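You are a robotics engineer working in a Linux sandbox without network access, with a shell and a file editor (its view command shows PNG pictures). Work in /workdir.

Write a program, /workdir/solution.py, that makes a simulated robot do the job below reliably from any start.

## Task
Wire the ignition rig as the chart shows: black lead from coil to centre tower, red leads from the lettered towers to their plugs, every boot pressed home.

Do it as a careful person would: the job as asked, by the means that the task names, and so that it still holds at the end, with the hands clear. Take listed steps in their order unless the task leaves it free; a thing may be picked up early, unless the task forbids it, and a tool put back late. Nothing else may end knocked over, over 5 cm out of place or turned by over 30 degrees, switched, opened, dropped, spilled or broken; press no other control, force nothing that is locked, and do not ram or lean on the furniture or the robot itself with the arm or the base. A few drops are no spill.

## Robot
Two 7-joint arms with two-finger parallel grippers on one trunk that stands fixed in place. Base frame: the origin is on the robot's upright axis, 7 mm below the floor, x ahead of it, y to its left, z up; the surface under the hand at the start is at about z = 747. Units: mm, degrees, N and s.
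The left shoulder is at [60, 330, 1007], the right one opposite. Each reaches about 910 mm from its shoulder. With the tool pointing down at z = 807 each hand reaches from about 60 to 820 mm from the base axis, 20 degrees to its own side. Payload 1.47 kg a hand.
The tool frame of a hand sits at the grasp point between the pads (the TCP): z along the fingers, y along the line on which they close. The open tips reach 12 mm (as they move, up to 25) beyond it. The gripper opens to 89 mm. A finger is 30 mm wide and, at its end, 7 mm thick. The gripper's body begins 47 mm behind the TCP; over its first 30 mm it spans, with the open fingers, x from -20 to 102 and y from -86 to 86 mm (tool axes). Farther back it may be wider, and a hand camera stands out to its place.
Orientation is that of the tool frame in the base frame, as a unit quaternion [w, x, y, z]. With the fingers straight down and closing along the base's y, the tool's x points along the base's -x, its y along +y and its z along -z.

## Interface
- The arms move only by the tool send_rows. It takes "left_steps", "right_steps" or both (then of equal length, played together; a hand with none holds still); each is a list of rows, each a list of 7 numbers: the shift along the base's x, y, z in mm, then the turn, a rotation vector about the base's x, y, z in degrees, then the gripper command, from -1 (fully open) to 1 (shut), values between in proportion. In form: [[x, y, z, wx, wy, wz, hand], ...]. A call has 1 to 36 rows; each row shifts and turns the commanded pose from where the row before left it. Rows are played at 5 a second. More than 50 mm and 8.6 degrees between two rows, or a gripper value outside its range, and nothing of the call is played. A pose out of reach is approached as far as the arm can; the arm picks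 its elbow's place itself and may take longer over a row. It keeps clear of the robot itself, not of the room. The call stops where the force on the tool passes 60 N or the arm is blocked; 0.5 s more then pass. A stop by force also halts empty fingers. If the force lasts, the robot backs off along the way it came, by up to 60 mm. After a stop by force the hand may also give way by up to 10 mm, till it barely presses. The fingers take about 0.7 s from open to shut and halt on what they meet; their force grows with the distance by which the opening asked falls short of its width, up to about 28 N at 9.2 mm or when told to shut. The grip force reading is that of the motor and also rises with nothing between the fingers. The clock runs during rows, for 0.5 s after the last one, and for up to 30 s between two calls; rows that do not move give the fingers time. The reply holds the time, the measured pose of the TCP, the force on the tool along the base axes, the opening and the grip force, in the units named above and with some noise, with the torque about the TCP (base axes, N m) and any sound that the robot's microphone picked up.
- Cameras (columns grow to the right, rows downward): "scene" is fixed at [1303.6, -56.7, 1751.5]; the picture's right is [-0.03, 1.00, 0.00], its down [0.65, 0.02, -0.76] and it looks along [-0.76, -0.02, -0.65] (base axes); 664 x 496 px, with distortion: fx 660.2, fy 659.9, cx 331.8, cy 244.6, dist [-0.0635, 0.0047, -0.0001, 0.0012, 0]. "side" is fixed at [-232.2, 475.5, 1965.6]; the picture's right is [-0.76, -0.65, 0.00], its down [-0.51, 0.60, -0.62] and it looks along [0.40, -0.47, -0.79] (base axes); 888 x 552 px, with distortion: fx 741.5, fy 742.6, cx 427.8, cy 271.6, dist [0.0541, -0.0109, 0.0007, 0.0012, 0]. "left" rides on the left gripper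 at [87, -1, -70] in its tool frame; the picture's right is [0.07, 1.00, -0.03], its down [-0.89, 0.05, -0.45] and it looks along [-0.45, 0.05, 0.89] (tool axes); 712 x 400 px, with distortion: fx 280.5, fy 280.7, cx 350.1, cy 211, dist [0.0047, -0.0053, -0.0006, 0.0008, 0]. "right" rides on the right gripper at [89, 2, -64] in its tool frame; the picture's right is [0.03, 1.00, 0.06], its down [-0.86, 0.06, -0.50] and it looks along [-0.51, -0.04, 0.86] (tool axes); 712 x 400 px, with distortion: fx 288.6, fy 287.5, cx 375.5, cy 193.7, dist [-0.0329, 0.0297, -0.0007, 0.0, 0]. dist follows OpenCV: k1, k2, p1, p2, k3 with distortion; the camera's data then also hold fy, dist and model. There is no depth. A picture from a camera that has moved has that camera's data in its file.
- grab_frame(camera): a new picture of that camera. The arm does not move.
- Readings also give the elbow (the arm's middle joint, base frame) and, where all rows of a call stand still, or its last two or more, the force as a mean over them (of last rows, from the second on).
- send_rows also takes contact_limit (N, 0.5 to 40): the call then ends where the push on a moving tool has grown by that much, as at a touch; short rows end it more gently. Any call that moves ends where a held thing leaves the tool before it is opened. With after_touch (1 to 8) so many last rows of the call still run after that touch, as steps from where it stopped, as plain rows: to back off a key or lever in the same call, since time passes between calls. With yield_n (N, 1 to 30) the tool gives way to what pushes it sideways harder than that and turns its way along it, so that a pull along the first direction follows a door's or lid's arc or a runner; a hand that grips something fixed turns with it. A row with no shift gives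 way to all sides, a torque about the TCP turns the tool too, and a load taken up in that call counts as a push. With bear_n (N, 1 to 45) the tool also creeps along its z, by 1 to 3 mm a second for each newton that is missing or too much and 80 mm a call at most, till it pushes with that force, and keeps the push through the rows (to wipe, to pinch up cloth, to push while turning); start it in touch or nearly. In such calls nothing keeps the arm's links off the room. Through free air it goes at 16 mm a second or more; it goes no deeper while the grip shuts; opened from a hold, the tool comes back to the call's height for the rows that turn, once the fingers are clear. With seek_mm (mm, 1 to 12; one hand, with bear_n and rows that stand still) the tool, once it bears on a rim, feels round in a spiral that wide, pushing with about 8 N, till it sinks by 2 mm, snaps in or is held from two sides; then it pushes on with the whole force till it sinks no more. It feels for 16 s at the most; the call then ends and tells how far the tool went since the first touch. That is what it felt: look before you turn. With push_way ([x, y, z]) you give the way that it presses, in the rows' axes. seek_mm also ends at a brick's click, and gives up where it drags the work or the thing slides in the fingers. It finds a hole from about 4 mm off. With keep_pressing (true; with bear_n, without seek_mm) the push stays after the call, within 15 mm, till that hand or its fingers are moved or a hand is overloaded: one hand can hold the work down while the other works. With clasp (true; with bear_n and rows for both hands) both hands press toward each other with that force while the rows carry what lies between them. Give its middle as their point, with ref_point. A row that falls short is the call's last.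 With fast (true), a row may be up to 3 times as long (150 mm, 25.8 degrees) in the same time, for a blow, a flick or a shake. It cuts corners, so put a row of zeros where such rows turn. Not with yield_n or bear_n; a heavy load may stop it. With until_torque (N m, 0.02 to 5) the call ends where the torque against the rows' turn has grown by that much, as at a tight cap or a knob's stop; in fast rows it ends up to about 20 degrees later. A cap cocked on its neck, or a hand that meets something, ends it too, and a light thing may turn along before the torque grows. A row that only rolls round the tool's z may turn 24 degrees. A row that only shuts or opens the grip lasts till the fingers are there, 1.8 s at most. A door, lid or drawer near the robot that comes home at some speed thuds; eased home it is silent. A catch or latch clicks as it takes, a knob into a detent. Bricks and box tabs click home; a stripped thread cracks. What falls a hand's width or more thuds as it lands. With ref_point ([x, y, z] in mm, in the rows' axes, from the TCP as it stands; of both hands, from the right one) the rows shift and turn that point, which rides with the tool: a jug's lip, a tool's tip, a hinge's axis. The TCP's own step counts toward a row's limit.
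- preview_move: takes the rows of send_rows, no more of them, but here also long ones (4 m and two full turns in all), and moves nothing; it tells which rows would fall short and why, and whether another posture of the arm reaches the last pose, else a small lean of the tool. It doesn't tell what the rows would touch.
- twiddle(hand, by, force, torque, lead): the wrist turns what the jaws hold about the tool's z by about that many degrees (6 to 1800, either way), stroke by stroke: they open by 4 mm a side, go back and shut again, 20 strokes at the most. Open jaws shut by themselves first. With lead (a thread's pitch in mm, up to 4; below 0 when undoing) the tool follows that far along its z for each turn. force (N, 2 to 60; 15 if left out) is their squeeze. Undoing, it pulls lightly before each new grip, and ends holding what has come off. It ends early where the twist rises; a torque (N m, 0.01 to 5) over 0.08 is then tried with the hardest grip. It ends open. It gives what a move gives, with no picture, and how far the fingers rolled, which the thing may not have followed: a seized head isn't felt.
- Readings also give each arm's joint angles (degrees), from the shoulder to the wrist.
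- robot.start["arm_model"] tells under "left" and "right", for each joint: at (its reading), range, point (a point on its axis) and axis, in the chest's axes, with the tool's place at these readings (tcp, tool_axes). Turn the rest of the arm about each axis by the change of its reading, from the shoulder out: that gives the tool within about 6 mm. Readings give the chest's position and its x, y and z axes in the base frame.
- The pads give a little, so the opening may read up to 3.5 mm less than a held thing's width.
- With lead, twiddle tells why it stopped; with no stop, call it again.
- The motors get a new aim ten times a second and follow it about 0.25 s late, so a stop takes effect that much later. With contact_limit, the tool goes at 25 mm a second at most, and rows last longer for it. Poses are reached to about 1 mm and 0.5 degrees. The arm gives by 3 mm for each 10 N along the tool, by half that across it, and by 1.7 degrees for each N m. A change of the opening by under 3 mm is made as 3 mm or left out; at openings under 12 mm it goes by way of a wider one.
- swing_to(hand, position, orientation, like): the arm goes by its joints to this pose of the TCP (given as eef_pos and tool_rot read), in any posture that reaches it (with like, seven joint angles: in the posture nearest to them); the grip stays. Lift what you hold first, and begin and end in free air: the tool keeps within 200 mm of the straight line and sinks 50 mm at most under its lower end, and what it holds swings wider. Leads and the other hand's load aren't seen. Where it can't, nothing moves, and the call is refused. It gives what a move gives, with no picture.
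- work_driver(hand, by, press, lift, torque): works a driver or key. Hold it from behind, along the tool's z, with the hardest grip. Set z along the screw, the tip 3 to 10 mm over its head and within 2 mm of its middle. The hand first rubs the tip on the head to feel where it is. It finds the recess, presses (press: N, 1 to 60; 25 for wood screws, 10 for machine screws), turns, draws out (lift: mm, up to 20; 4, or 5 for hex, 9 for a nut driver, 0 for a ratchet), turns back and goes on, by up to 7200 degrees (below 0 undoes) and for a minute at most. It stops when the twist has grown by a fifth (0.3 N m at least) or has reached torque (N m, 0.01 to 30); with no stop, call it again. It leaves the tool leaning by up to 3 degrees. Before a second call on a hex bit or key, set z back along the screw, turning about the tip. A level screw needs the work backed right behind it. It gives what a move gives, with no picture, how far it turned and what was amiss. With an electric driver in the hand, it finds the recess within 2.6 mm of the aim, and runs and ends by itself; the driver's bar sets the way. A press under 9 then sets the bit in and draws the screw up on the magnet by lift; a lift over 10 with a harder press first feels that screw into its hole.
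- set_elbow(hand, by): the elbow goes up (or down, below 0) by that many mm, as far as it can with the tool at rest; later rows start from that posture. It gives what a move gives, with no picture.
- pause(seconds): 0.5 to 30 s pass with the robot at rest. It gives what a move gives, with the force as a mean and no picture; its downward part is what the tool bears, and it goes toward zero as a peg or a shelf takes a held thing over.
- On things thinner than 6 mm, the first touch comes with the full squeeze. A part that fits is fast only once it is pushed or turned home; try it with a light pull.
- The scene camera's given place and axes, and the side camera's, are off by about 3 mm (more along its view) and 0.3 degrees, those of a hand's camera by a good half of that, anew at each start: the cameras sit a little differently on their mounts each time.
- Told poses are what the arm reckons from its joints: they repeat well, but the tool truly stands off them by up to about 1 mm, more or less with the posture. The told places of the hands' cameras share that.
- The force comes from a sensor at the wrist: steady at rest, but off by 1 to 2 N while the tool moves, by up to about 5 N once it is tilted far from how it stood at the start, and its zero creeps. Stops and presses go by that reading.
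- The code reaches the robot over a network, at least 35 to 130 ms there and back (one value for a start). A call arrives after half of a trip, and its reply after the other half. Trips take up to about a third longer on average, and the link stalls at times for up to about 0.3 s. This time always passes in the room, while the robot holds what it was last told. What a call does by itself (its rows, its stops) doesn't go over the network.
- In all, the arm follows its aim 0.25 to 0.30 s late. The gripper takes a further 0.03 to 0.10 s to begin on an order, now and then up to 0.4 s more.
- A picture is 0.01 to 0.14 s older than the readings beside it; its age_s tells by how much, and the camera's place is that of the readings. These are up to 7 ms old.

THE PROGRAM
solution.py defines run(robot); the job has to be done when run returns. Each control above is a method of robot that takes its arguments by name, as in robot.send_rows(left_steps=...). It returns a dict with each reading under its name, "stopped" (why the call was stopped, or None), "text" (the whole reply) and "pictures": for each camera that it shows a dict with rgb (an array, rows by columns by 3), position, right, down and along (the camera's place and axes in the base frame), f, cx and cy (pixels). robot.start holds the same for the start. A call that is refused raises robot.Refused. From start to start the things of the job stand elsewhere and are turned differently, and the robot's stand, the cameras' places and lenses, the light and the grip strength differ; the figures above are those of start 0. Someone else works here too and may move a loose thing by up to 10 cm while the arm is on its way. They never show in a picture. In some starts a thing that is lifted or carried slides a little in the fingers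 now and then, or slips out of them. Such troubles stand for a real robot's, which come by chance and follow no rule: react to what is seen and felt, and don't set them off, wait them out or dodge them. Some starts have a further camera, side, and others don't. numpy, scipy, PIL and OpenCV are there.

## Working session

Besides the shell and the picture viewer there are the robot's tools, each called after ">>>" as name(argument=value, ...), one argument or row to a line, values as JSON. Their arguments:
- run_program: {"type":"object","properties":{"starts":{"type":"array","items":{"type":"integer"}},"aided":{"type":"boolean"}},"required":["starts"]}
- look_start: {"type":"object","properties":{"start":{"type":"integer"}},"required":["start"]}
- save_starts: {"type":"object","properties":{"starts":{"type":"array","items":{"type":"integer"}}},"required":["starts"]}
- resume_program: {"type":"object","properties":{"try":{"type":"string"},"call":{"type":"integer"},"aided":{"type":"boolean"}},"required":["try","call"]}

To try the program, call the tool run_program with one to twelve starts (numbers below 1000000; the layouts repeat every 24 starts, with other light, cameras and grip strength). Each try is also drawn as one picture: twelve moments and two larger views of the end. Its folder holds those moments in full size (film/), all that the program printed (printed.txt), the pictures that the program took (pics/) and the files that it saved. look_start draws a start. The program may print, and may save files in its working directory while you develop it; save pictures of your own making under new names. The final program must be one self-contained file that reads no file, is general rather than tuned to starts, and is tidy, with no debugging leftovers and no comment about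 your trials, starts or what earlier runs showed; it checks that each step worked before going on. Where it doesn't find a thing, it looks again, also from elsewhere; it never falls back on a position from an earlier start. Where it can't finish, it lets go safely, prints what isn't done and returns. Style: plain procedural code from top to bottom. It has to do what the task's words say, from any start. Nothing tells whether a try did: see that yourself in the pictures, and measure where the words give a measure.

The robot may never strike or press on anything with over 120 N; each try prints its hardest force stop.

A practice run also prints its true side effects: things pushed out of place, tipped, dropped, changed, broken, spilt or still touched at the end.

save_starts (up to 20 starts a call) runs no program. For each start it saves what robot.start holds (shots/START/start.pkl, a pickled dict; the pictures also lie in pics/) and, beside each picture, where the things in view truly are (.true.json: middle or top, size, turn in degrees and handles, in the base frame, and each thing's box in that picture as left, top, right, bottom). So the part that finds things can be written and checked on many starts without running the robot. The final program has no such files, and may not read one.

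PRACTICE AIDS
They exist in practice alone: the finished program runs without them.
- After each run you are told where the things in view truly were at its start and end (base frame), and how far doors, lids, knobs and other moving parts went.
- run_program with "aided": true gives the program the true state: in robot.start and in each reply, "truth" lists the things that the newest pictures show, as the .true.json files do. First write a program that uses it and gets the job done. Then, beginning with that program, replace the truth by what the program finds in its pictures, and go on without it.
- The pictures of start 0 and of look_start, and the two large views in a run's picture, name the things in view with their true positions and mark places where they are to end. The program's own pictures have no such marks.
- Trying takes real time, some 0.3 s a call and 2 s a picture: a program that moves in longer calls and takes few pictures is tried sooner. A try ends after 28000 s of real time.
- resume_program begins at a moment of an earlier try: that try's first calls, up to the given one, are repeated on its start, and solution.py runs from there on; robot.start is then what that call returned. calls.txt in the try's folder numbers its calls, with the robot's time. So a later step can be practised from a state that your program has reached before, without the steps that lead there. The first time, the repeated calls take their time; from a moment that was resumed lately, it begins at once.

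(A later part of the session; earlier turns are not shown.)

```bash
cd /workdir/dev && cat parts/70_hands.py parts/80_run.py; cat debug.py pr.sh
```

```text
# ---------------------------------------------------------------- taking and seating boots

def close_views(plan):
    """Two pictures of the plan's boot, taken side by side from as near as there is room."""
    hand, (mouth, axis) = plan["hand"], plan["boot"]
    seat, camera_axes = state["camera"][hand]
    distances, tilts, shifts = grid((195, 225, 260, 300), (0, 15, -15, 30, -30), (0, 30, -30)).reshape(-1, 3).T
    along = unit(plan["side"] - UP)
    down = across(-axis, along)
    right = np.cross(down, along)
    frames = turn(tilts[:, None] * right) @ np.column_stack([right, down, along])
    axes = frames @ camera_axes
    middles = mouth - 22 * axis - distances[:, None] * frames[..., 2] + shifts[:, None] * right - axes @ seat
    costs = distances / 30 + abs(tilts) / 15 + abs(shifts) / 25
    for positions in (middles + 45 * right, middles - 45 * right):
        costs += inverse(hand, positions, axes, np.tile(plan["joints"], (len(axes), 1)))[1] / 2
        costs += np.maximum(20 - clearance(hand, 89, positions, axes, obstacles(hand)), 0)
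    best = costs.argmin()
    require(costs[best] < 30, "there is no room to look at the boot")
    travel(hand, middles[best] + 45 * right, axes[best], plan["joints"], free_height())
    set_opening(hand, 89)
    first = grab(hand)
    slide(hand, -90 * right, rest=2)
    return [shaded(first), shaded(grab(hand))]


def sight_closely(plan):
    """The plan's boot, measured from close by."""
    views, colour, (mouth, axis) = close_views(plan), COLOUR[plan["terminal"]], plan["boot"]
    middle = to_rig(mouth - 20 * axis)
    boots = find_boots(views, colour, middle - (70, 70, 15), middle + (70, 70, 15), 5)[0]
    boots, lengths, scores = refine_boots(views, colour, np.r_[boots, [plan["boot"]]], 60, sizing=0.5)
    moved = boots[:, 0] - mouth
    same = (abs(moved @ np.cross(axis, plan["side"])) < 9) & (norm(moved) < 28) & (angle(boots[:, 1], axis) < 35)
    best = np.argmax(scores * same)
    note("close", plan["boot"], boots, lengths, scores, same, best)  #DEBUG
    require(same[best] and scores[best] > 0.5, "the boot is not where it was seen")
    boot = boots[best]
    gap = to_rig(boot[0] - 15 * boot[1])[2] - 0.185 * lengths[best] - 10 * abs(boot[1, 2])
    if gap < 2.5:
        boot[0, 2] -= 0.8 * gap
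    return boot


def require_held(hand):
    least, most = (3, 11) if state["held"][hand]["beyond"] else (14, 21)
    require(least < reading(hand, "grip_width") < most, f"the {hand} hand holds no single lead")


def take(plan):
    """Grip the plan's boot and lift it. Fingers that land on a neighbouring lead first sweep that aside."""
    note("plan", plan)  #DEBUG
    state["tried"].append(plan["boot"][0])
    hand, boot = plan["hand"], plan["boot"] if plan["beyond"] else sight_closely(plan)
    side = across(plan["side"], boot[1])
    position, axes = holding_pose(boot, side, plan["lean"])
    opening = TAKE_OPENING + 10 * (to_rig(boot[0] - 20 * boot[1])[2] > 35)
    set_opening(hand, opening)
    travel(hand, position + run_up(None, side), axes, plan["joints"], free_height() if plan["beyond"] else 0)
    roomy = clearance(hand, opening + 26, [position], [axes], obstacles(hand))[0] > 3
    for sweeps_left in (2, 1, 0) if roomy else (0,):
        stopped = slide_to(hand, position, axes, pace=5, rest=1, contact_limit=12)
        short = (position - reading(hand, "eef_pos")) @ side
        note("short", short, reading(hand, "force"))  #DEBUG
        if short < 2.5 or not sweeps_left:
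            break
        grab(hand)  #DEBUG
        if stopped:
            slide(hand, 5 * side)
        set_opening(hand, opening + 26)
        slide_to(hand, position - 25 * side, axes)
        set_opening(hand, opening)
    set_opening(hand, 0)
    plan["shortfall"] = (reading(hand, "eef_pos") - position) @ axes * (1, 0, 1)
    state["held"][hand] = plan
    slide(hand, run_up(None, side), pace=10)
    grab(hand)  #DEBUG
    note("held", hand, (boot[0] - position) @ axes - plan["shortfall"], plan["lean"], reading(hand, "grip_width"))  #DEBUG
    require_held(hand)
    require(plan["direct"], "the lead has to be laid aside first")
    require(short < 3, "the grip is too shallow to press with")


def snapped():
    return state["heard"].rfind("snap") > state["heard"].rfind("pop")


def find_post(hand, home, axes, side, axis):
    """Set the held boot on the post, trying beside the first aim where only its rim lands on the tip."""
    beside = np.cross(side, axis)
    for a, b in ((0, 0), (3.5, 0), (-3.5, 0), (0, 3.5), (0, -3.5), (7, 0), (-7, 0)):
        aim = home + a * side + b * beside
        slide_to(hand, aim - (SEAT_DEPTH + 7) * axis, axes, pace=8, rest=1)
        require_held(hand)
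        slide_to(hand, aim, axes, pace=2.5, contact_limit=7)
        depth = SEAT_DEPTH + (reading(hand, "eef_pos") - home) @ axis
        note("depth", a, b, depth, (reading(hand, "eef_pos") - aim) @ side, (reading(hand, "eef_pos") - aim) @ beside)  #DEBUG
        if depth > 4 or snapped():
            return True
        slide(hand, -6 * axis)
    return False


def press_home(hand, home, axes, axis, unloaded):
    """Push in short steps, keeping the boot straight, till it snaps; then ease off."""
    for _ in range(14):
        (position, tool), force = tool_pose(hand), reading(hand, "force") - unloaded
        note("push", (position - home) @ axis, -force @ axis)  #DEBUG
        if snapped() or -force @ axis > 46 or (position - home) @ axis > 7:
            break
        slide(hand, 2.5 * axis + 0.2 * (force - axis * (force @ axis)), turn_vector(axes @ tool.T), rest=2)
    for _ in range(3):
        force = reading(hand, "force") - unloaded
        if norm(force) > 5:
            slide(hand, 0.35 * force, pace=5, rest=2)
    note("relaxed", (reading(hand, "eef_pos") - home) @ axis, reading(hand, "force") - unloaded, state["heard"])  #DEBUG


def seat_boot(plan):
    hand, terminal, side = plan["hand"], plan["terminal"], plan["end side"]
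    axis = seat_of(terminal)[1]
    home, axes = holding_pose(seat_of(terminal), side, plan["lean"])
    home = home + axes @ plan["shortfall"]
    entry, hover = home + run_up(terminal, side), home - (SEAT_DEPTH + 12) * axis
    require_held(hand)
    travel(hand, entry, axes, plan["end joints"], to_rig(entry)[2])
    slide_to(hand, hover, axes, pace=12, rest=2)
    grab(hand)  #DEBUG
    note("held", hand, (seat_of(terminal)[0] - home) @ axes, plan["lean"], reading(hand, "grip_width"))  #DEBUG
    unloaded = reading(hand, "force")
    state["heard"] = state["heard"].replace("snap", "")
    if find_post(hand, home, axes, side, axis):
        press_home(hand, home, axes, axis, unloaded)
    if not snapped():
        grab(hand)  #DEBUG
        for position in (hover, entry):
            slide_to(hand, position, axes, pace=12)
        raise RuntimeError("the boot did not snap home")
    set_opening(hand, reading(hand, "grip_width") + 7)
    state["wired"].append(terminal)
    del state["held"][hand]
    slide(hand, -20 * side - 10 * axes[:, 2], pace=8)
    slide(hand, -30 * side - 70 * axes[:, 2], pace=15)


def hold_ready(plan):
    """Hold the black lead's second boot before the rig, where the cable is slack from either terminal."""
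    place = from_rig((-120, 145 if plan["terminal"] == "coil" else -20, 150))
    side = plan.get("end side", across(plan["side"], UP))
    travel(plan["hand"], *holding_pose((place, -UP), side, plan["lean"]), plan.get("end joints", plan["joints"]))


def lay_down(hand):
    """Let go of what this hand holds: on the table, or in the air if the black lead's other end is fixed."""
    plan = state["held"].pop(hand)
    hanging = COLOUR[plan["terminal"]] == "black" and (state["held"] or state["mate"][plan["terminal"]] in state["wired"])
    try:
        if reading(hand, "grip_width") > 3 and hanging:
            hold_ready(plan)
        elif reading(hand, "grip_width") > 3:
            position, axes = resting_pose(plan)
            height = max(to_rig(reading(hand, "eef_pos"))[2], 80 + plan["beyond"] / 4)
            travel(hand, position + 40 * UP, axes, plan["joints"], height)
            slide_to(hand, position + axes @ plan["shortfall"], axes, pace=5, contact_limit=5)
    except RuntimeError as trouble:
        print(f"Laying the lead down: {trouble}.")
    set_opening(hand, 40)
    slide(hand, 40 * UP - 30 * tool_pose(hand)[1][:, 2], pace=12)


# ---------------------------------------------------------------- the job

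def begin(robot):
    start = robot.start
    state.update(robot=robot, reading=start, model=start["arm_model"], chest=np.array(start["chest position"]),
                 heard="", wired=[], held={}, done=False, camera={}, grip=dict.fromkeys(HANDS, -1),
                 mount=dict.fromkeys(HANDS, np.zeros(6)), rig=np.array([650, 0, 741, 0], float))
    for hand in HANDS:
        picture = robot.grab_frame(camera=hand)["pictures"][hand]
        position, axes = tool_pose(hand)
        state["camera"][hand] = ((picture["position"] - position) @ axes,
                                 np.array([picture[key] for key in ("right", "down", "along")]) @ axes)


def locate_rig(attempt):
    """Find the rig in pictures from above, then measure it and the cameras' seats from close by."""
    table, (x, y) = 741, ((630, 0), (540, 70), (700, -60))[attempt % 3]
    state["rig"] = np.array([650, 0, table, 0], float)
    views = []
    for hand, eye_y in (("left", y + 40), ("right", y - 300), ("right", y - 80)):
        park(OTHER[hand])
        views += look(hand, np.array([x, eye_y, table + 390]), np.array([x - 60, 0.7 * eye_y, table]))
    require(views, "the table can't be seen")
    rig, score = search_rig(views)
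    require(score > 0.3, "the rig is not in sight")
    state["rig"] = rig
    for hand in ("right", "left"):
        park(OTHER[hand])
        for eye, target, yaw in (((-20, -200, 300), (10, -170, 70), -40), ((-150, -60, 290), (0, -60, 80), 0),
                                 ((0, 10, 300), (0, -30, 90), 40), ((-10, -20, 300), (0, -40, 90), -45)):
            views += look(hand, from_rig(eye), from_rig(target), rig[3] + yaw)
    rig, mounts, count = fit_rig(views, rig)
    note("rig", rig, score, count, mounts)  #DEBUG
    require(count > 45, "too few of the rig's marks agree")
    state.update(rig=rig, mount=mounts)


def read_chart(attempt):
    park("left")
    v = (-210, -120, -300)[attempt % 3]
    views = look("right", from_rig((-60 + 5 * attempt, v, 290)), from_rig((110, v, 70)), state["rig"][3])
    require(views, "the chart can't be seen")
    matches = match_numbers(views[0])
    towers, numbers = linear_sum_assignment(-matches)
    note("chart", numbers + 1, 100 * matches[towers, numbers])  #DEBUG
    require(np.all(matches[towers, numbers] > np.maximum(0.7, matches.max(1) - 0.02)), "the chart is not legible")
    pairs = [("coil", "centre")] + [(tower, str(number + 1)) for tower, number in zip("ABCD", numbers)]
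    state["mate"] = {a: b for pair in pairs for a, b in (pair, pair[::-1])}


def survey(hand, attempt):
    """Pictures of the rig and the table before it; each attempt takes them from other places."""
    park(OTHER[hand])
    places = [(-150, 130, -150), (-310, 210, -280), (-310, -20, -220), (-310, -170, -310), (-150, -250, -180),
              (-150, -50, -270)]
    shift, views = (0, 50, -50)[attempt % 3], []
    for u, v, aim in places[::-SIDE[hand]]:
        views += look(hand, from_rig((u, v + shift, 400)), from_rig((aim, 0.8 * v + shift, 0)), state["rig"][3])
    require(len(views) > 2, "the table can't be seen")
    return [shaded(view) for view in views]


def check_seats(views):
    """Strike off the boots that have come off again. Black ones show poorly, so a pop has to back that up."""
    doubted = [name for name in state["wired"] if COLOUR[name] == "red" or "pop" in state["heard"]]
    loose = [name for name in doubted if not looks_seated(views, name)]
    state.update(heard="", wired=[name for name in state["wired"] if name not in loose])
    require(not loose, f"the boot on {', '.join(loose)} has come off")


def cheapest(plans):
    require(plans, "no lead for it is in sight and in reach")
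    return min(plans, key=lambda plan: plan["cost"])


def plan_black(hands, views, terminal, low, high, least):
    """Plans for the black boots seen between these corners with at least this score."""
    boots, scores = find_boots(views, "black", low, high, 8)
    note("boots", "black", boots, scores)  #DEBUG
    loose, plans = clutter(views), []
    for boot, score in zip(boots, scores):
        if score > max(least, scores[0] - 0.2):
            plans += plan_grips(hands, boot, terminal, loose, 20 * (scores[0] - score))
    return plans


def plan_free_end(terminal, boots, costs, own, trace, loose):
    """Plans for the far end of a lead that is seated at one end, given every such lead's cost to every boot."""
    _, ways, plain = trace
    padded = np.c_[costs, np.full((len(costs), len(costs)), 35.0)]
    ends = linear_sum_assignment(padded)[1]
    if ends[own] >= len(boots):
        return plan_drags(plain, terminal, loose)
    matched = padded[:, ends]
    swaps = np.delete(matched[own] + matched[:, own] - matched[own, own] - matched.diagonal(), own)
    certain = swaps.min(initial=99) > 5
    plans = [plan for plan in plan_grips(HANDS, boots[ends[own]], terminal, loose) if certain or not plan["direct"]]
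    if all(plan["cost"] > 18 for plan in plans):
        plans += plan_drags(ways[ends[own]], terminal, loose)
    return plans


def plan_unused(views, terminal, boots, doubts, choices, loose):
    """Plans for an unused lead; one near the rig is liked, and more so one about to slide off the table."""
    plans = []
    for index in choices:
        costs, ways, plain = trace_cable(views, boots[index], boots)
        paired = np.min(costs + doubts) < 28
        way = ways[np.argmin(costs + doubts)] if paired else plain
        if len(way) < 25:
            continue
        u = to_rig(np.r_[boots[index, :1], way])[:, 0]
        leftward = boots[index, 1] @ rig_direction(90) > 0
        extra = doubts[index] + 5 * (not paired) + 25 * leftward + (0 if u.min() < TABLE_EDGE - 15 else -u.mean() / 14)
        found = plan_grips(HANDS if leftward else ["right"], boots[index], terminal, loose)
        if paired and not leftward and all(plan["cost"] > 18 for plan in found):
            found += plan_drags(way[::-1], terminal, loose)
        plans += [{**plan, "cost": plan["cost"] + extra} for plan in found]
    return plans


def plan_red(views, terminal):
    boots, scores = find_boots(views, "red", (-480, -540, -10), (80, 480, 130), 20)
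    boots, doubts = boots[scores > 0.42], 30 * np.maximum(0.75 - scores[scores > 0.42], 0)
    note("boots", "red", boots, scores)  #DEBUG
    anchors = [name for name in state["wired"] if state["mate"][name] not in state["wired"]]
    traces = [trace_cable(views, seat_of(name), boots) for name in anchors]
    costs = np.reshape([trace[0] for trace in traces], (len(anchors), len(boots)))
    if state["mate"][terminal] in anchors:
        note("pairs", anchors, costs + doubts, boots)  #DEBUG
        own = anchors.index(state["mate"][terminal])
        return plan_free_end(terminal, boots, costs + doubts, own, traces[own], clutter(views))
    choices = np.flatnonzero(np.all(costs > 30, 0))[:8]
    return plan_unused(views, terminal, boots, doubts, choices, clutter(views))


def hold_up(plan, place, axis):
    """Bring the held boot to this place and direction in the rig's frame, with the hand above it."""
    axis = turn(state["rig"][3] * UP) @ unit(axis)
    pose = holding_pose((from_rig(place), axis), across(-UP, axis), plan["lean"])
    travel(plan["hand"], *pose, reading(plan["hand"], "joint angles"))
    require_held(plan["hand"])


def wire_black_lead(views):
    """The short lead is taken at both ends before either is seated: the left hand holds it up for the right."""
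    first = cheapest(plan_black(["left"], views, "coil", (-420, -400, 0), (60, 400, 100), 0.5))
    take(first)
    hold_up(first, (-190, 250, 290), (0, 1, -0.3))
    for sway in (0, 0.22, -0.22):
        hold_up(first, (-200, 140, 145), (-sway, 0.5, -0.87))
        views = []
        for eye in ((-280, -190, 340), (-140, -190, 340)):
            views += map(shaded, look("right", from_rig(eye), from_rig((-190, -80, 60)), state["rig"][3] - 70))
        plans = plan_black(["right"], views, "centre", (-330, -220, 0), (-40, 100, 160), 0.65)
        if plans:
            break
    second = cheapest(plans)
    take(second)
    hold_ready(second)
    seat_boot(first)
    park("left")
    seat_boot(second)


def wire_next(attempt):
    """Look everything over and seat the next boot, if one is missing."""
    terminal = next((name for name in ORDER if name not in state["wired"]), "")
    views = survey("right" if terminal.isdigit() else "left", attempt)
    check_seats(views)
    if not terminal:
        state["done"] = True
    elif COLOUR[terminal] == "black" and state["mate"][terminal] not in state["wired"]:
        wire_black_lead(views)
    else:
        plan = cheapest(plan_red(views, terminal) if COLOUR[terminal] == "red" else
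                        plan_black(HANDS, views, terminal, (-300, -260, 0), (120, 400, 220), 0.5))
        park(OTHER[plan["hand"]])
        take(plan)
        seat_boot(plan)


def persist(step):
    """Try a step till it works, laying down what is held after each failure."""
    state["tried"] = []
    for attempt in range(ATTEMPTS):
        try:
            return step(attempt)
        except RuntimeError as trouble:
            print(f"Looking again: {trouble}.")
            for hand in reversed(list(state["held"])):
                lay_down(hand)
                withdraw(hand)
    raise RuntimeError("no attempt worked")


def withdraw(hand):
    try:
        park(hand)
    except RuntimeError as trouble:
        print(f"Withdrawing: {trouble}.")


def run(robot):
    begin(robot)
    try:
        persist(locate_rig)
        persist(read_chart)
        for _ in range(2 * len(ORDER)):
            if not state["done"]:
                persist(wire_next)
    except RuntimeError as trouble:
        print(f"Giving up: {trouble}.")
    for hand in HANDS:
        withdraw(hand)
    missing = [name for name in ORDER if name not in state["wired"]]
    print("Every boot is home." if state["done"] else f"Not done: {', '.join(missing) or 'the last check'}.")

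# ---------------------------------------------------------------- development only
import pickle, traceback, time
np.set_printoptions(precision=1, suppress=True, linewidth=220)
LOG = {"views": [], "calls": [], "notes": []}
def log(control, arguments, reply):
    hand = arguments.get("hand") or ("left" if "left_steps" in arguments else "right")
    rows = arguments.get(hand + "_steps")
    what = np.sum(rows, 0)[:6] if rows else np.array(arguments.get("like", []))
    LOG["calls"].append(f"{len(LOG['calls']) + len(LOG['views']) + 3} t={reply['clock']} {control} {hand} {what} "
                        f"{ {k: v for k, v in arguments.items() if k in ('contact_limit', 'bear_n', 'seek_mm')} } -> {reply[hand + '_eef_pos']} F{reply[hand + '_force']} "
                        f"w{reply[hand + '_grip_width']} q{np.array(reply[hand + '_joint angles']).astype(int)} {reply['stopped'] or ''} {reply.get('heard', '')}")
    if reply.get("heard") not in (None, "snap") or (reply["stopped"] and "contact_limit" not in arguments):
        print(" !!", LOG["calls"][-1].split()[0], control, hand, (reply["stopped"] or "")[:70], reply.get("heard", ""), end="")
def log_view(view, reply):
    view["index"] = len(LOG["views"])
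    view["call"] = len(LOG["calls"]) + len(LOG["views"]) + 3
    view["truth"] = reply.get("truth")
    view["tool"] = tool_pose(view["hand"])
    view["reading"] = {k: v for k, v in state["reading"].items() if k.startswith(("left", "right"))}
    view["width"] = reading(view["hand"], "grip_width")
    view["where"] = "/".join(f.name for f in traceback.extract_stack()[-5:-2])
    view["wired"] = list(state["wired"])
    LOG["views"].append({**view, "rgb": None, "hidden": cv2.imencode(".png", view["hidden"])[1]})
def truth_leads(views):
    leads = []
    for view in views:
        things = view["truth"] or []
        for t in things:
            if "corners" in t and "lead" in t["name"]:
                ends = np.unique(np.array(t["corners"]), axis=0)
                for b in things:
                    if "boot" in b["name"] and b["name"][:3] == t["name"][:3]:
                        c = np.array(b["centre"]); d = norm(ends - c)
                        if abs(d.min() - b["size"][2] * 0.455) < 2:
                            a = unit(c - ends[d.argmin()])
                            leads.append((t["name"][:3], np.array([c + a * b["size"][2] / 2, a]), np.array(t["corners"])))
    out = []
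    for l in leads[::-1]:
        if all(norm(l[1][0] - o[1][0]) > 6 for o in out):
            out.append(l)
    return out
def nearest_truth(point, n=1):
    return min(truth_leads(LOG["views"][-n:]), key=lambda l: norm(l[1][0] - point), default=None)
def say(*a):
    print("", *a, end="")
def note(kind, *data):
    LOG["notes"].append((kind, len(LOG["views"]), *data))
    n = len(LOG["calls"]) + len(LOG["views"]) + 2
    if kind == "rig":
        say("rig", data[0].astype(int), round(float(data[1]), 2), data[2])
    elif kind == "chart":
        say("chart", data[0], int(data[1].min()))
    elif kind == "boots" and data[0] == "black":
        say("bl", *[f"{s:.2f}" for s in data[2][:3]])
    elif kind == "pairs":
        anchors, costs, boots = data
        for name, c, e in zip(anchors, costs, linear_sum_assignment(np.c_[costs, np.full((4, 4), 35.)[:len(costs)]])[1]):
            l = nearest_truth(boots[e][0], 6) if e < len(boots) else None
            wrong = l and norm(l[2] - seat_of(name)[0] + 43 * seat_of(name)[1]).min() > 15
            if e >= len(boots) or wrong or c[e] > 18:
                say(f"{name}>" + (f"{c[e]:.0f}" if e < len(boots) else "none") + ("WRONG" if wrong else ""))
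    elif kind == "plan":
        p = data[0]
        say(f"\n{n}", p["terminal"], p["hand"][0] + str(p["lean"]), f"c{p['cost']:.0f}", "" if p["direct"] else f"ASIDE{p['beyond']}", to_rig(p["boot"][0]).astype(int))
    elif kind == "close":
        prior, boots, lengths, scores, same, best = data
        l = nearest_truth(boots[best][0])
        say(f"s{scores[best]:.2f}", f"m{norm(boots[best][0] - prior[0]):.0f}", f"e{norm(boots[best][0] - l[1][0]):.0f}" if l else "")
    elif kind == "held":
        p, R = tool_pose(data[0]); l = nearest_truth(p + R @ data[1])
        text = f"w{data[3]:.0f}"
        if l:
            a = l[1][1] @ R; e = (l[1][0] - p) @ R - data[1]; s, c = np.sin(np.radians(data[2])), np.cos(np.radians(data[2]))
            text += f"({e[0] * s + e[2] * c:.0f},{e[2] * s - e[0] * c:.0f},{np.degrees(np.arctan2(a[0], a[2])) - data[2]:.0f})"
        f = norm(reading(data[0], "force"))
        say(text + (f"F{f:.0f}" if f > 4 else ""))
    elif kind == "short":
        say(f"sh{data[0]:.0f}")
    elif kind == "depth":
        say(f"d{data[2]:.0f}"); LOG["push"] = 0
    elif kind == "push":
        LOG["push"] = max(LOG["push"], data[1])
    elif kind == "relaxed":
        say(f"{LOG['push']:.0f}N@{data[0]:.0f}", data[2].replace("snap", "!"))
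    elif kind == "seated" and data[1] < 0.75:
        say("seated", data[0], f"{data[1]:.2f}")
plain_run = run
def run(robot):
    try:
        plain_run(robot)
    except Exception:
        print(traceback.format_exc())
    print("END clock", state["reading"]["clock"], "cpu", round(time.process_time()), "wired", list(state["wired"]))
    LOG["state"] = {k: v for k, v in state.items() if k in ("rig", "mount", "model", "chest", "camera", "wired", "mate")}
    pickle.dump(LOG, open("log.pkl", "wb"))
    open("moves.txt", "w").write("\n".join(LOG["calls"]))
    print(" " * 3000)
#!/bin/bash
for d in /workdir/runs/$1*; do echo -n "== ${d##*/}"; grep -v '^ *$' $d/printed.txt | grep -v '\^\^\|robot_link\|self._answer\|plain_run' | sed 's/  */ /g; s/\[ /[/g; s/-0\b/0/g; s/File "solution.py", //; s/ wired \[.*//' | if [ "$2" = all ]; then cat; else grep -Ev '^[0-9]+ [a-zA-Z0-9]+ [lr][0-9]+ c[0-9]+ \[[-0-9 ]*\] s0.[789][0-9] m[0-9] (e[0-3] )?sh-?[0-2]( w[12][0-9](\([-0-9,]*\))?| d([5-9]|1[0-3])| [12]?[0-9]N@-?[0-3] !| bl 0.[789][0-9]( -?0.[0-9]+)*)* *$'; fi | cut -c1-${3:-330}; done
```

>>> run_program(
  starts=[0,13,21,3,5,7],
  aided=true,
)

```text
start 0: the program ran to its end; ended at 963 s after 707 calls; force stops 6, the hardest at 86 N; side effects: none; picture: runs/012_start0/film.png
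truly, at the start (base frame, mm): black ignition lead middle [418.0, 20.0, 752.0]; black lead boot middle [431.0, 171.0, 756.0], turned -2.0 degrees; black lead boot middle [391.0, -127.0, 756.0], turned -5.0 degrees; red ignition lead middle [271.0, -102.0, 751.0]; red lead boot middle [229.0, 142.0, 756.0], turned 21.0 degrees; red lead boot middle [219.0, -348.0, 756.0], turned -19.0 degrees; red ignition lead middle [334.0, -7.0, 752.0]; red lead boot middle [393.0, 231.0, 756.0], turned -8.0 degrees; red lead boot middle [334.0, -259.0, 757.0], turned -1.0 degrees; red ignition lead middle [333.0, -169.0, 754.0]; red lead boot middle [233.0, 63.0, 756.0], turned 32.0 degrees; red lead boot middle [366.0, -421.0, 756.0], turned 180.0 degrees; red ignition lead middle [464.0, 27.0, 751.0]; red lead boot middle [470.0, 283.0, 756.0], turned 10.0 degrees; red lead boot middle [424.0, -226.0, 756.0], turned -22.0 degrees; wiring chart middle [709.0, -256.0, 882.0], turned -92.0 degrees
truly, at the end (base frame, mm): black ignition lead middle [547.0, 11.0, 969.0]; black lead boot middle [541.0, 75.0, 886.0], turned -45.0 degrees; black lead boot middle [535.0, -50.0, 894.0], turned -129.0 degrees; red ignition lead middle [430.0, -88.0, 868.0]; red lead boot middle [560.0, -26.0, 882.0], turned -21.0 degrees; red lead boot middle [355.0, -251.0, 756.0], turned 164.0 degrees; red ignition lead middle [306.0, -146.0, 765.0]; red lead boot middle [331.0, 54.0, 759.0], turned -14.0 degrees; red lead boot middle [428.0, -167.0, 803.0], turned 125.0 degrees; red ignition lead middle [430.0, -172.0, 831.0]; red lead boot middle [552.0, -80.0, 886.0], turned 92.0 degrees; red lead boot middle [480.0, -335.0, 796.0], turned 89.0 degrees; red ignition lead middle [392.0,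 0.0, 761.0]; red lead boot middle [448.0, 235.0, 757.0], turned -19.0 degrees; red lead boot middle [490.0, -172.0, 796.0], turned 88.0 degrees

start 13: the program ran to its end; ended at 779 s after 553 calls; force stops 0; side effects: none; picture: runs/012_start13/film.png
truly, at the start (base frame, mm): black ignition lead middle [493.0, 129.0, 751.0]; black lead boot middle [501.0, 280.0, 755.0], turned -7.0 degrees; black lead boot middle [471.0, -20.0, 755.0], turned -15.0 degrees; red ignition lead middle [318.0, -99.0, 750.0]; red lead boot middle [326.0, 156.0, 755.0], turned 5.0 degrees; red lead boot middle [301.0, -355.0, 755.0], turned -2.0 degrees; red ignition lead middle [363.0, 56.0, 754.0]; red lead boot middle [404.0, 291.0, 756.0], turned -149.0 degrees; red lead boot middle [217.0, -146.0, 751.0], turned -51.0 degrees; red ignition lead middle [369.0, -53.0, 750.0]; red lead boot middle [401.0, 203.0, 755.0], turned -8.0 degrees; red lead boot middle [335.0, -308.0, 755.0], turned -7.0 degrees; red ignition lead middle [475.0, -43.0, 754.0]; red lead boot middle [583.0, 180.0, 763.0], turned 140.0 degrees; red lead boot middle [464.0, -292.0, 755.0], turned 8.0 degrees; wiring chart middle [749.0, -341.0, 888.0], turned -109.0 degrees
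truly, at the end (base frame, mm): black ignition lead middle [557.0, 94.0, 886.0]; black lead boot middle [597.0, 145.0, 885.0], turned -50.0 degrees; black lead boot middle [557.0, 19.0, 886.0], turned -82.0 degrees; red ignition lead middle [356.0, -55.0, 764.0]; red lead boot middle [323.0, 182.0, 755.0], turned -8.0 degrees; red lead boot middle [518.0, -208.0, 797.0], turned 77.0 degrees; red ignition lead middle [426.0, 88.0, 764.0]; red lead boot middle [419.0, 335.0, 757.0], turned -153.0 degrees; red lead boot middle [531.0, -99.0, 796.0], turned 82.0 degrees; red ignition lead middle [380.0, -2.0, 762.0]; red lead boot middle [403.0, 228.0, 756.0], turned -21.0 degrees; red lead boot middle [525.0, -153.0, 796.0], turned 83.0 degrees; red ignition lead middle [436.0, -81.0, 763.0]; red lead boot middle [532.0, 139.0, 763.0], turned -32.0 degrees; red lead boot middle [511.0, -263.0, 796.0], turned 83.0 degrees

start 21: the program ran to its end; ended at 1248 s after 911 calls; force stops 0; side effects: none; picture: runs/012_start21/film.png
truly, at the start (base frame, mm): black ignition lead middle [483.0, 103.0, 743.0]; black lead boot middle [494.0, 244.0, 746.0], turned 2.0 degrees; black lead boot middle [476.0, -41.0, 746.0], turned 0.0 degrees; red ignition lead middle [248.0, -98.0, 742.0]; red lead boot middle [267.0, 156.0, 746.0], turned -5.0 degrees; red lead boot middle [224.0, -352.0, 746.0], turned -5.0 degrees; red ignition lead middle [382.0, 85.0, 742.0]; red lead boot middle [356.0, 336.0, 746.0], turned 14.0 degrees; red lead boot middle [371.0, -169.0, 746.0], turned -3.0 degrees; red ignition lead middle [468.0, 34.0, 753.0]; red lead boot middle [469.0, 285.0, 746.0], turned -10.0 degrees; red lead boot middle [526.0, -204.0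, 798.0], turned 53.0 degrees; red ignition lead middle [398.0, -84.0, 742.0]; red lead boot middle [403.0, 170.0, 746.0], turned -1.0 degrees; red lead boot middle [389.0, -339.0, 746.0], turned 0.0 degrees
truly, at the end (base frame, mm): black ignition lead middle [570.0, 72.0, 947.0]; black lead boot middle [556.0, 15.0, 878.0], turned 77.0 degrees; black lead boot middle [565.0, 139.0, 871.0], turned 132.0 degrees; red ignition lead middle [481.0, -77.0, 876.0]; red lead boot middle [582.0, 38.0, 867.0], turned 2.0 degrees; red lead boot middle [505.0, -216.0, 787.0], turned 89.0 degrees; red ignition lead middle [360.0, 1.0, 752.0]; red lead boot middle [331.0, 240.0, 746.0], turned -9.0 degrees; red lead boot middle [509.0, -161.0, 787.0], turned 89.0 degrees; red ignition lead middle [467.0, -133.0, 890.0]; red lead boot middle [501.0, -270.0, 789.0], turned -108.0 degrees; red lead boot middle [577.0, -13.0, 867.0], turned -94.0 degrees; red ignition lead middle [359.0, 34.0, 757.0]; red lead boot middle [371.0, 260.0, 747.0], turned -30.0 degrees; red lead boot middle [508.0, -107.0, 788.0], turned 86.0 degrees

start 3: the program ran to its end; ended at 964 s after 714 calls; force stops 0; side effects: none; picture: runs/012_start3/film.png
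truly, at the start (base frame, mm): black ignition lead middle [466.0, 42.0, 747.0]; black lead boot middle [513.0, 185.0, 751.0], turned -19.0 degrees; black lead boot middle [410.0, -98.0, 751.0], turned -23.0 degrees; red ignition lead middle [241.0, -158.0, 746.0]; red lead boot middle [284.0, 94.0, 751.0], turned -18.0 degrees; red lead boot middle [222.0, -413.0, 751.0], turned -3.0 degrees; red ignition lead middle [308.0, -31.0, 746.0]; red lead boot middle [340.0, 223.0, 751.0], turned -7.0 degrees; red lead boot middle [292.0, -286.0, 751.0], turned 2.0 degrees; red ignition lead middle [383.0, -27.0, 746.0]; red lead boot middle [418.0, 225.0, 751.0], turned -3.0 degrees; red lead boot middle [316.0, -273.0, 751.0], turned -17.0 degrees; red ignition lead middle [450.0, -125.0, 749.0]; red lead boot middle [430.0, 129.0, 751.0], turned -167.0 degrees; red lead boot middle [426.0, -377.0, 751.0], turned -14.0 degrees; wiring chart middle [760.0, -318.0, 878.0], turned -83.0 degrees
truly, at the end (base frame, mm): black ignition lead middle [566.0, 10.0, 958.0]; black lead boot middle [561.0, 74.0, 877.0], turned -51.0 degrees; black lead boot middle [551.0, -51.0, 885.0], turned -109.0 degrees; red ignition lead middle [452.0, -193.0, 890.0]; red lead boot middle [570.0, -78.0, 874.0], turned 137.0 degrees; red lead boot middle [489.0, -335.0, 793.0], turned -93.0 degrees; red ignition lead middle [477.0, -139.0, 845.0]; red lead boot middle [576.0, -27.0, 874.0], turned 10.0 degrees; red lead boot middle [494.0, -280.0, 792.0], turned 92.0 degrees; red ignition lead middle [424.0, -150.0, 871.0]; red lead boot middle [523.0, -73.0, 873.0], turned -5.0 degrees; red lead boot middle [499.0, -227.0, 792.0], turned 87.0 degrees; red ignition lead middle [424.0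, -101.0, 870.0]; red lead boot middle [528.0, -24.0, 873.0], turned -80.0 degrees; red lead boot middle [504.0, -172.0, 792.0], turned 86.0 degrees

start 5: the program ran to its end; ended at 892 s after 659 calls; force stops 0; side effects: none; picture: runs/012_start5/film.png
truly, at the start (base frame, mm): black ignition lead middle [510.0, 123.0, 741.0]; black lead boot middle [499.0, 273.0, 745.0], turned 14.0 degrees; black lead boot middle [522.0, -29.0, 745.0], turned 11.0 degrees; red ignition lead middle [336.0, -7.0, 740.0]; red lead boot middle [357.0, 249.0, 745.0], turned -7.0 degrees; red lead boot middle [336.0, -264.0, 745.0], turned 6.0 degrees; red ignition lead middle [403.0, -202.0, 740.0]; red lead boot middle [390.0, 52.0, 745.0], turned 11.0 degrees; red lead boot middle [361.0, -454.0, 745.0], turned -12.0 degrees; red ignition lead middle [447.0, -46.0, 740.0]; red lead boot middle [386.0, 201.0, 745.0], turned 9.0 degrees; red lead boot middle [461.0, -299.0, 745.0], turned -5.0 degrees; red ignition lead middle [490.0, -97.0, 740.0]; red lead boot middle [448.0, 156.0, 745.0], turned 9.0 degrees; red lead boot middle [524.0, -353.0, 745.0], turned 8.0 degrees
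truly, at the end (base frame, mm): black ignition lead middle [615.0, 71.0, 958.0]; black lead boot middle [607.0, 133.0, 874.0], turned -40.0 degrees; black lead boot middle [618.0, 9.0, 882.0], turned -146.0 degrees; red ignition lead middle [442.0, -111.0, 773.0]; red lead boot middle [460.0, 111.0, 747.0], turned -38.0 degrees; red lead boot middle [601.0, -228.0, 787.0], turned 92.0 degrees; red ignition lead middle [551.0, -143.0, 853.0]; red lead boot middle [646.0, -14.0, 870.0], turned 108.0 degrees; red lead boot middle [606.0, -282.0, 786.0], turned 94.0 degrees; red ignition lead middle [438.0, -21.0, 751.0]; red lead boot middle [394.0, 220.0, 745.0], turned -11.0 degrees; red lead boot middle [596.0, -173.0, 786.0], turned 96.0 degrees; red ignition lead middle [438.0, 20.0, 754.0]; red lead boot middle [422.0, 259.0, 746.0], turned -13.0 degrees; red lead boot middle [592.0, -119.0, 786.0], turned 97.0 degrees

start 7: the program ran to its end; ended at 742 s after 529 calls; force stops 0; side effects: none; picture: runs/012_start7/film.png
truly, at the start (base frame, mm): black ignition lead middle [466.0, 95.0, 736.0]; black lead boot middle [448.0, 245.0, 740.0], turned 1.0 degrees; black lead boot middle [506.0, -50.0, 740.0], turned 23.0 degrees; red ignition lead middle [328.0, -28.0, 736.0]; red lead boot middle [267.0, 221.0, 740.0], turned 13.0 degrees; red lead boot middle [384.0, -277.0, 740.0], turned 13.0 degrees; red ignition lead middle [352.0, 37.0, 736.0]; red lead boot middle [279.0, 282.0, 740.0], turned 17.0 degrees; red lead boot middle [404.0, -213.0, 740.0], turned 10.0 degrees; red ignition lead middle [390.0, -56.0, 736.0]; red lead boot middle [351.0, 197.0, 740.0], turned 4.0 degrees; red lead boot middle [441.0, -307.0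, 740.0], turned 15.0 degrees; red ignition lead middle [462.0, -114.0, 736.0]; red lead boot middle [395.0, 130.0, 740.0], turned 13.0 degrees; red lead boot middle [529.0, -360.0, 740.0], turned 11.0 degrees
truly, at the end (base frame, mm): black ignition lead middle [595.0, 149.0, 949.0]; black lead boot middle [574.0, 209.0, 867.0], turned -34.0 degrees; black lead boot middle [601.0, 87.0, 875.0], turned -75.0 degrees; red ignition lead middle [550.0, -77.0, 878.0]; red lead boot middle [627.0, 67.0, 863.0], turned 98.0 degrees; red lead boot middle [625.0, -203.0, 782.0], turned 90.0 degrees; red ignition lead middle [548.0, -26.0, 869.0]; red lead boot middle [618.0, 116.0, 864.0], turned 6.0 degrees; red lead boot middle [613.0, -150.0, 781.0], turned 104.0 degrees; red ignition lead middle [413.0, 11.0, 747.0]; red lead boot middle [330.0, 235.0, 740.0], turned 2.0 degrees; red lead boot middle [603.0, -96.0, 781.0], turned 104.0 degrees; red ignition lead middle [416.0, 64.0, 748.0]; red lead boot middle [406.0, 281.0, 740.0], turned -23.0 degrees; red lead boot middle [590.0, -43.0, 781.0], turned 102.0 degrees
```

```bash
cd /workdir/dev && ./pr.sh 012
```

```text
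== 012_start0 rig [533 -48 746 -3] 0.59 78 chart [1 3 4 2] 86 REFUSED left [72 17 1 86 -24 66 59] [89 -5 0 115 -30 64 79] rows: None 4 [79 -4 8 115 -29 64 78] bl 0.88 0.82 
96 centre r45 c1 [-202 -84 37] s0.91 m2 e2 sh1 w19(0,0,-1) w18(2,-1,0) d2 d-3 d-5 d-5 d6 7N@-4 ! w19(0,-2,3) d8 10N@-2 ! 
255 3 r85 c16 [-188 -69 5] s0.55 m13 e184 sh0 w12(93,-17,12)Looking again: the right hand holds no single lead.
335 4 r85 c23 [-96 -529 31] s0.87 m26 e1 sh2 w19(0,-1,1) w19(0,-2,2) d7 6N@0 ! REFUSED left [71 17 2 86 -24 66 59] [89 -5 0 115 -30 64 79] rows: None 1 [24 -11 60 116 -19 60 70] 
384 C l45 c6 [-193 30 10] s0.78 m2 e2 sh2 w19(-1,-1,-1) w20(-1,-2,0) d6 11N@1 ! REFUSED left [69 18 4 85 -25 67 60] [89 -5 0 115 -30 64 79] rows: None 1 [174 49 -107 116 26 62 36] seated C 0.62 
436 B l45 c8 [-323 133 14] s0.87 m2 e3 sh1 w19(-1,1,-2) w18(-1,0,0) d7 8N@1 ! REFUSED left [72 17 2 86 -25 66 59] [89 -5 0 115 -30 64 79] rows: None 1 [24 -12 59 117 -18 60 70] seated C 0.48 seated B 0.52Looking again: the boot on C, B has come off.
 3>none 4>none 
500 C l85 c22 ASIDE279 [-121 -104 100] sh-1 w6(-28,105,-66)Looking again: the lead has to be laid aside first.
 !! 515 swing_to left stopped (left hand): the force on the tool passed its limit at 72 N (t Withdrawing: the left arm was stopped: stopped (left hand): the force on the tool passed its limit at 72 N (the readings are from after the stop); the commanded pose is now the measured one.
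 !! 517 swing_to left stopped (left hand): the force on the tool passed its limit at 61 N (t pop, thudLooking again: the left arm was stopped: stopped (left hand): the force on the tool passed its limit at 61 N (the readings are from after the stop); the commanded pose is now the measured one.
 REFUSED left [72 17 1 86 -24 66 59] [89 -5 0 115 -30 64 79] rows: None 0 [21 -13 61 117 -17 59 69] seated 3 0.00Looking again: the boot on 3 has come off.
551 3 r70 c21 [-312 -202 9] s0.87 m2 e2 sh0 w18(2,-1,2) w18(0,-2,3) d10 8N@-1 ! REFUSED left [72 17 1 86 -24 66 59] [89 -5 0 115 -30 64 79] rows: None 1 [174 48 -107 116 26 62 36] 4>none 3>none 
599 C l85 c21 ASIDE239 [-123 -82 102] sh-1 w6(25,84,-21)Looking again: the lead has to be laid aside first.
 !! 613 swing_to left stopped (left hand): the force on the tool passed its limit at 86 N (t Withdrawing: the left arm was stopped: stopped (left hand): the force on the tool passed its limit at 86 N (the readings are from after the stop); the commanded pose is now the measured one.
 !! 614 swing_to left stopped (left hand): the force on the tool passed its limit at 72 N (t Looking again: the left arm was stopped: stopped (left hand): the force on the tool passed its limit at 72 N (the readings are from after the stop); the commanded pose is now the measured one.
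 !! 615 swing_to left stopped (left hand): the force on the tool passed its limit at 66 N (t Looking again: the left arm was stopped: stopped (left hand): the force on the tool passed its limit at 66 N (the readings are from after the stop); the commanded pose is now the measured one.
 !! 617 swing_to left stopped (left hand): the force on the tool passed its limit at 67 N (t popLooking again: the left arm was stopped: stopped (left hand): the force on the tool passed its limit at 67 N (the readings are from after the stop); the commanded pose is now the measured one.
 !! 618 swing_to left thud seated 3 0.00Looking again: the boot on 3 has come off.
651 3 r85 c18 [-185 -232 9] s0.77 m2 e2 sh18 sh17 sh16 w6(-1,33,3)Looking again: the right hand holds no single lead.
 !! 677 swing_to right pop seated 2 0.00Looking again: the boot on 2 has come off.
Giving up: no attempt worked.
Not done: 2, 3, C, B, D, A.
END clock 962.9 cpu 97
== 012_start13 rig [583 20 744 -7] 0.56 89 chart [1 3 4 2] 82 bl 0.90 0.83 0.53 
96 centre r45 c1 [-178 -87 45] s0.91 m2 e1 sh-1 w19(2,1,-3) w18(0,-2,1) d4 17N@-2 ! w19(1,0,-2) d6 14N@-3 ! 
165 1 r85 c10 [-357 -232 4] s0.86 m1 e0 REFUSED right [38 9 -6 137 20 72 148] [11 -40 48 171 42 47 158] rows: None 1 [33 -32 21 174 18 39 175] sh0 w18(0,4,-1) w18(-1,3,0) d0 d-1 d6 18N@0 ! 
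311 4 r85 c31 ASIDE69 [-87 -286 7] sh1 w6(64,-7,5)Looking again: the lead has to be laid aside first.
399 C l45 c4 [-52 133 19] s0.87 m4 e1 !! 407 swing_to left pop sh13 !! 410 send_rows left stopped in row 3 (left hand): the held thing left the tool; the comman w0(1,18,-2)Looking again: the left hand holds no single lead.
 seated coil 0.73 seated centre 0.36Looking again: the boot on centre has come off.
 bl 0.51 0.49 0.47 
449 centre l45 c2 [-95 -141 196] s0.29 m69 e124Looking again: the boot is not where it was seen.
 bl 0.55 0.52 0.51 
474 centre l45 c1 [-93 -89 172] s0.32 m40 e135Looking again: the boot is not where it was seen.
 bl 0.55 0.50 0.49 
497 centre l45 c1 [-95 -76 193] s0.14 m11 e139Looking again: the boot is not where it was seen.
 bl 0.55 0.51 0.49 
522 centre l45 c2 [-102 -206 226] s0.16 m31 e211Looking again: the boot is not where it was seen.
 bl 0.60 0.55 0.52 
543 centre l45 c1 [-98 -170 201] s0.21 m35 e160Looking again: the boot is not where it was seen.
Giving up: no attempt worked.
Not done: centre, C, B, D, A.
END clock 779.0 cpu 93
== 012_start21 rig [555 14 735 -4] 0.54 86 chart [1 3 4 2] 84 bl 0.77 0.56 0.42 
74 coil l68 c5 [-81 244 4] s0.86 m6 e2 sh1 w16(1,0,-3) bl 0.50 0.44 0.42 bl 0.80 0.46 0.39 
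101 centre r45 c1 [-215 -96 47] s0.21 m11 e42Looking again: the boot is not where it was seen.
 bl 0.78 0.74 0.38 
134 coil l45 c2 [-159 317 2] s0.82 m8 e2 sh0 w16(0,-3,0) bl 0.41 0.39 0.36 bl 0.83 0.37 0.33 
161 centre r45 c10 [-215 -94 46] s0.15 m9 e40Looking again: the boot is not where it was seen.
 bl 0.77 0.74 0.35 
196 coil l45 c4 [-207 -8 10] s0.89 m2 e2 sh1 w16(0,-1,-2) REFUSED left [120 -64 -60 129 -46 110 -168] [160 -95 -35 111 -61 170 -167] rows: None 16 [148 -88 -44 114 -61 156 -175] REFUSED left [148 -88 -44 114 -61 156 -175] [116 -108 -59 143 -73 108 -167] rows: None 65 [153 -115 -33 129 -73 152 -175]Looking again: the left arm was
 bl 0.78 0.76 
420 3 r70 c28 [-300 -412 10] s0.87 m2 e1 sh5 sh4 sh5 w16(-1,-2,0)Looking again: the grip is too shallow to press with.
514 4 r70 c38 [-108 283 7] s0.87 m2 e1 sh1 w16(0,0,-1) w16(43,-28,29) d8 18N@-1 ! 4>none 
569 C r85 c19 ASIDE139 [-273 -11 8] sh0 w6(170,25,-12)Looking again: the lead has to be laid aside first.
 4>none 
605 C r85 c20 ASIDE179 [-225 -42 12] sh0 w6(182,43,-19)Looking again: the lead has to be laid aside first.
 4>none 
642 C l55 c21 ASIDE219 [-87 -114 31] sh-1 w11(75,6,-3)Looking again: the lead has to be laid aside first.
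734 B l45 c10 [-292 137 9] s0.87 m2 e2 sh1 w16(-1,-2,-1) w16(-1,-2,0) d8 18N@1 ! seated C 0.72 
786 D l55 c17 ASIDE0 [-237 229 6] s0.61 m4 e1 sh14 sh13 sh11 !! 810 send_rows left stopped in row 3 (left hand): the held thing left the tool; the comman w0(-1,19,-1)Looking again: the left hand holds no single lead.
 seated C 0.12Looking again: the boot on C has come off.
 4>noneLooking again: no lead for it is in sight and in reach.
 4>noneLooking again: no lead for it is in sight and in reach.
 4>noneLooking again: no lead for it is in sight and in reach.
 4>noneLooking again: no lead for it is in sight and in reach.
 4>noneLooking again: no lead for it is in sight and in reach.
Giving up: no attempt worked.
Not done: C, D, A.
END clock 1248.1 cpu 126
== 012_start3 rig [549 -50 741 -5] 0.69 107 chart [1 3 4 2] 86 bl 0.72 0.68 
100 centre r45 c1 [-194 -103 63] s0.85 m1 e1 sh0 w17(0,1,1) w16(2,1,-3) d4 d-2 d5 18N@-2 ! w17(0,0,2) d6 18N@0 ! 
328 4 r85 c22 [-201 56 7] s0.56 m23 e96 sh0 w11(-52,39,-171)Looking again: the right hand holds no single lead.
366 4 r85 c28 [-290 -413 10] s0.87 m2 e1 sh5 sh4 sh5 w18(0,0,-3)Looking again: the grip is too shallow to press with.
465 C l85 c15 ASIDE0 [-330 95 11] s0.87 m1 e2 sh0 w17(0,0,0)Looking again: the lead has to be laid aside first.
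558 B l45 c9 [-258 181 9] s0.87 m1 e1 sh0 w18(0,0,-2) REFUSED left [48 -7 -12 135 11 45 136] [50 5 0 140 63 -17 134] rows: None 1 [-52 -36 95 135 104 15 112] !! 575 send_rows left thud w18(0,-3,5) d9 18N@0 thud! seated C 0.63 seated B 0.62 
608 D l45 c4 [-278 64 10] s0.87 m1 e1 sh0 w17(0,2,-4) REFUSED left [63 -3 -16 131 9 46 140] [55 1 0 145 54 -17 141] rows: None 0 [-40 -6 88 150 17 -14 176] w17(0,0,0) d7 17N@1 ! seated C 0.62 
660 A l45 c3 [-107 160 7] s0.88 m1 e2 sh0 w17(0,0,1) w16(0,0,0) d9 18N@1 ! seated C 0.67Every boot is home.
END clock 963.7 cpu 92
== 012_start5 rig [618 9 734 4] 0.62 96 chart [1 3 4 2] 83 bl 0.87 0.76 
369 C r45 c6 [-230 135 9] s0.60 m1 e2 sh5 sh3 sh3 w18(-2,-4,3) w18(-2,-2,0) d10 18N@1 ! seated C 0.53Looking again: the boot on C has come off.
 4>none 
446 C l85 c19 ASIDE99 [-273 29 8] sh0 w6(129,23,-15)Looking again: the lead has to be laid aside first.
 4>15WRONG 
479 C l55 c15 ASIDE0 [-135 140 10] s0.88 m1 e1 sh-1 w18(-1,-1,0)Looking again: the lead has to be laid aside first.
 4>20WRONG 
514 C l85 c16 ASIDE0 [-214 158 5] s0.45 m11 e79Looking again: the boot is not where it was seen.
 4>14WRONG 
538 C r45 c13 [-138 144 11] s0.87 m1 e1 sh0 w18(-2,-1,0) w18(15,17,3)F21 d-12 d-14 d-4 d-8 d-11 d-15 d2Looking again: the boot did not snap home.
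 4>21WRONG 
609 C l70 c18 ASIDE89 [-197 47 8] sh1 w6(123,10,-9)Looking again: the lead has to be laid aside first.
 4>none 
641 C l55 c19 ASIDE139 [-278 -17 8] sh0 w6(159,-14,6)Looking again: the lead has to be laid aside first.
Giving up: no attempt worked.
Not done: C, B, D, A.
END clock 892.0 cpu 92
== 012_start7 rig [599 87 730 11] 0.52 107 chart [1 3 4 2] 84 bl 0.83 0.80 
343 C r45 c4 [-305 111 11] s0.88 m2 e2 sh0 w17(-1,2,-4) w17(-1,0,0) d10 14N@1 ! seated C 0.65 
399 B l45 c8 [-282 174 10] s0.86 m1 e1 sh0 w17(1,2,-5) w17(1,1,0) d6 13N@-1 ! seated C 0.46 seated B 0.65Looking again: the boot on C has come off.
 seated B 0.17Looking again: the boot on B has come off.
 3>none 4>noneLooking again: no lead for it is in sight and in reach.
 3>none 4>noneLooking again: no lead for it is in sight and in reach.
 3>none 4>noneLooking again: no lead for it is in sight and in reach.
 3>none 4>noneLooking again: no lead for it is in sight and in reach.
 3>none 4>noneLooking again: no lead for it is in sight and in reach.
Giving up: no attempt worked.
Not done: C, B, D, A.
END clock 741.7 cpu 83
```

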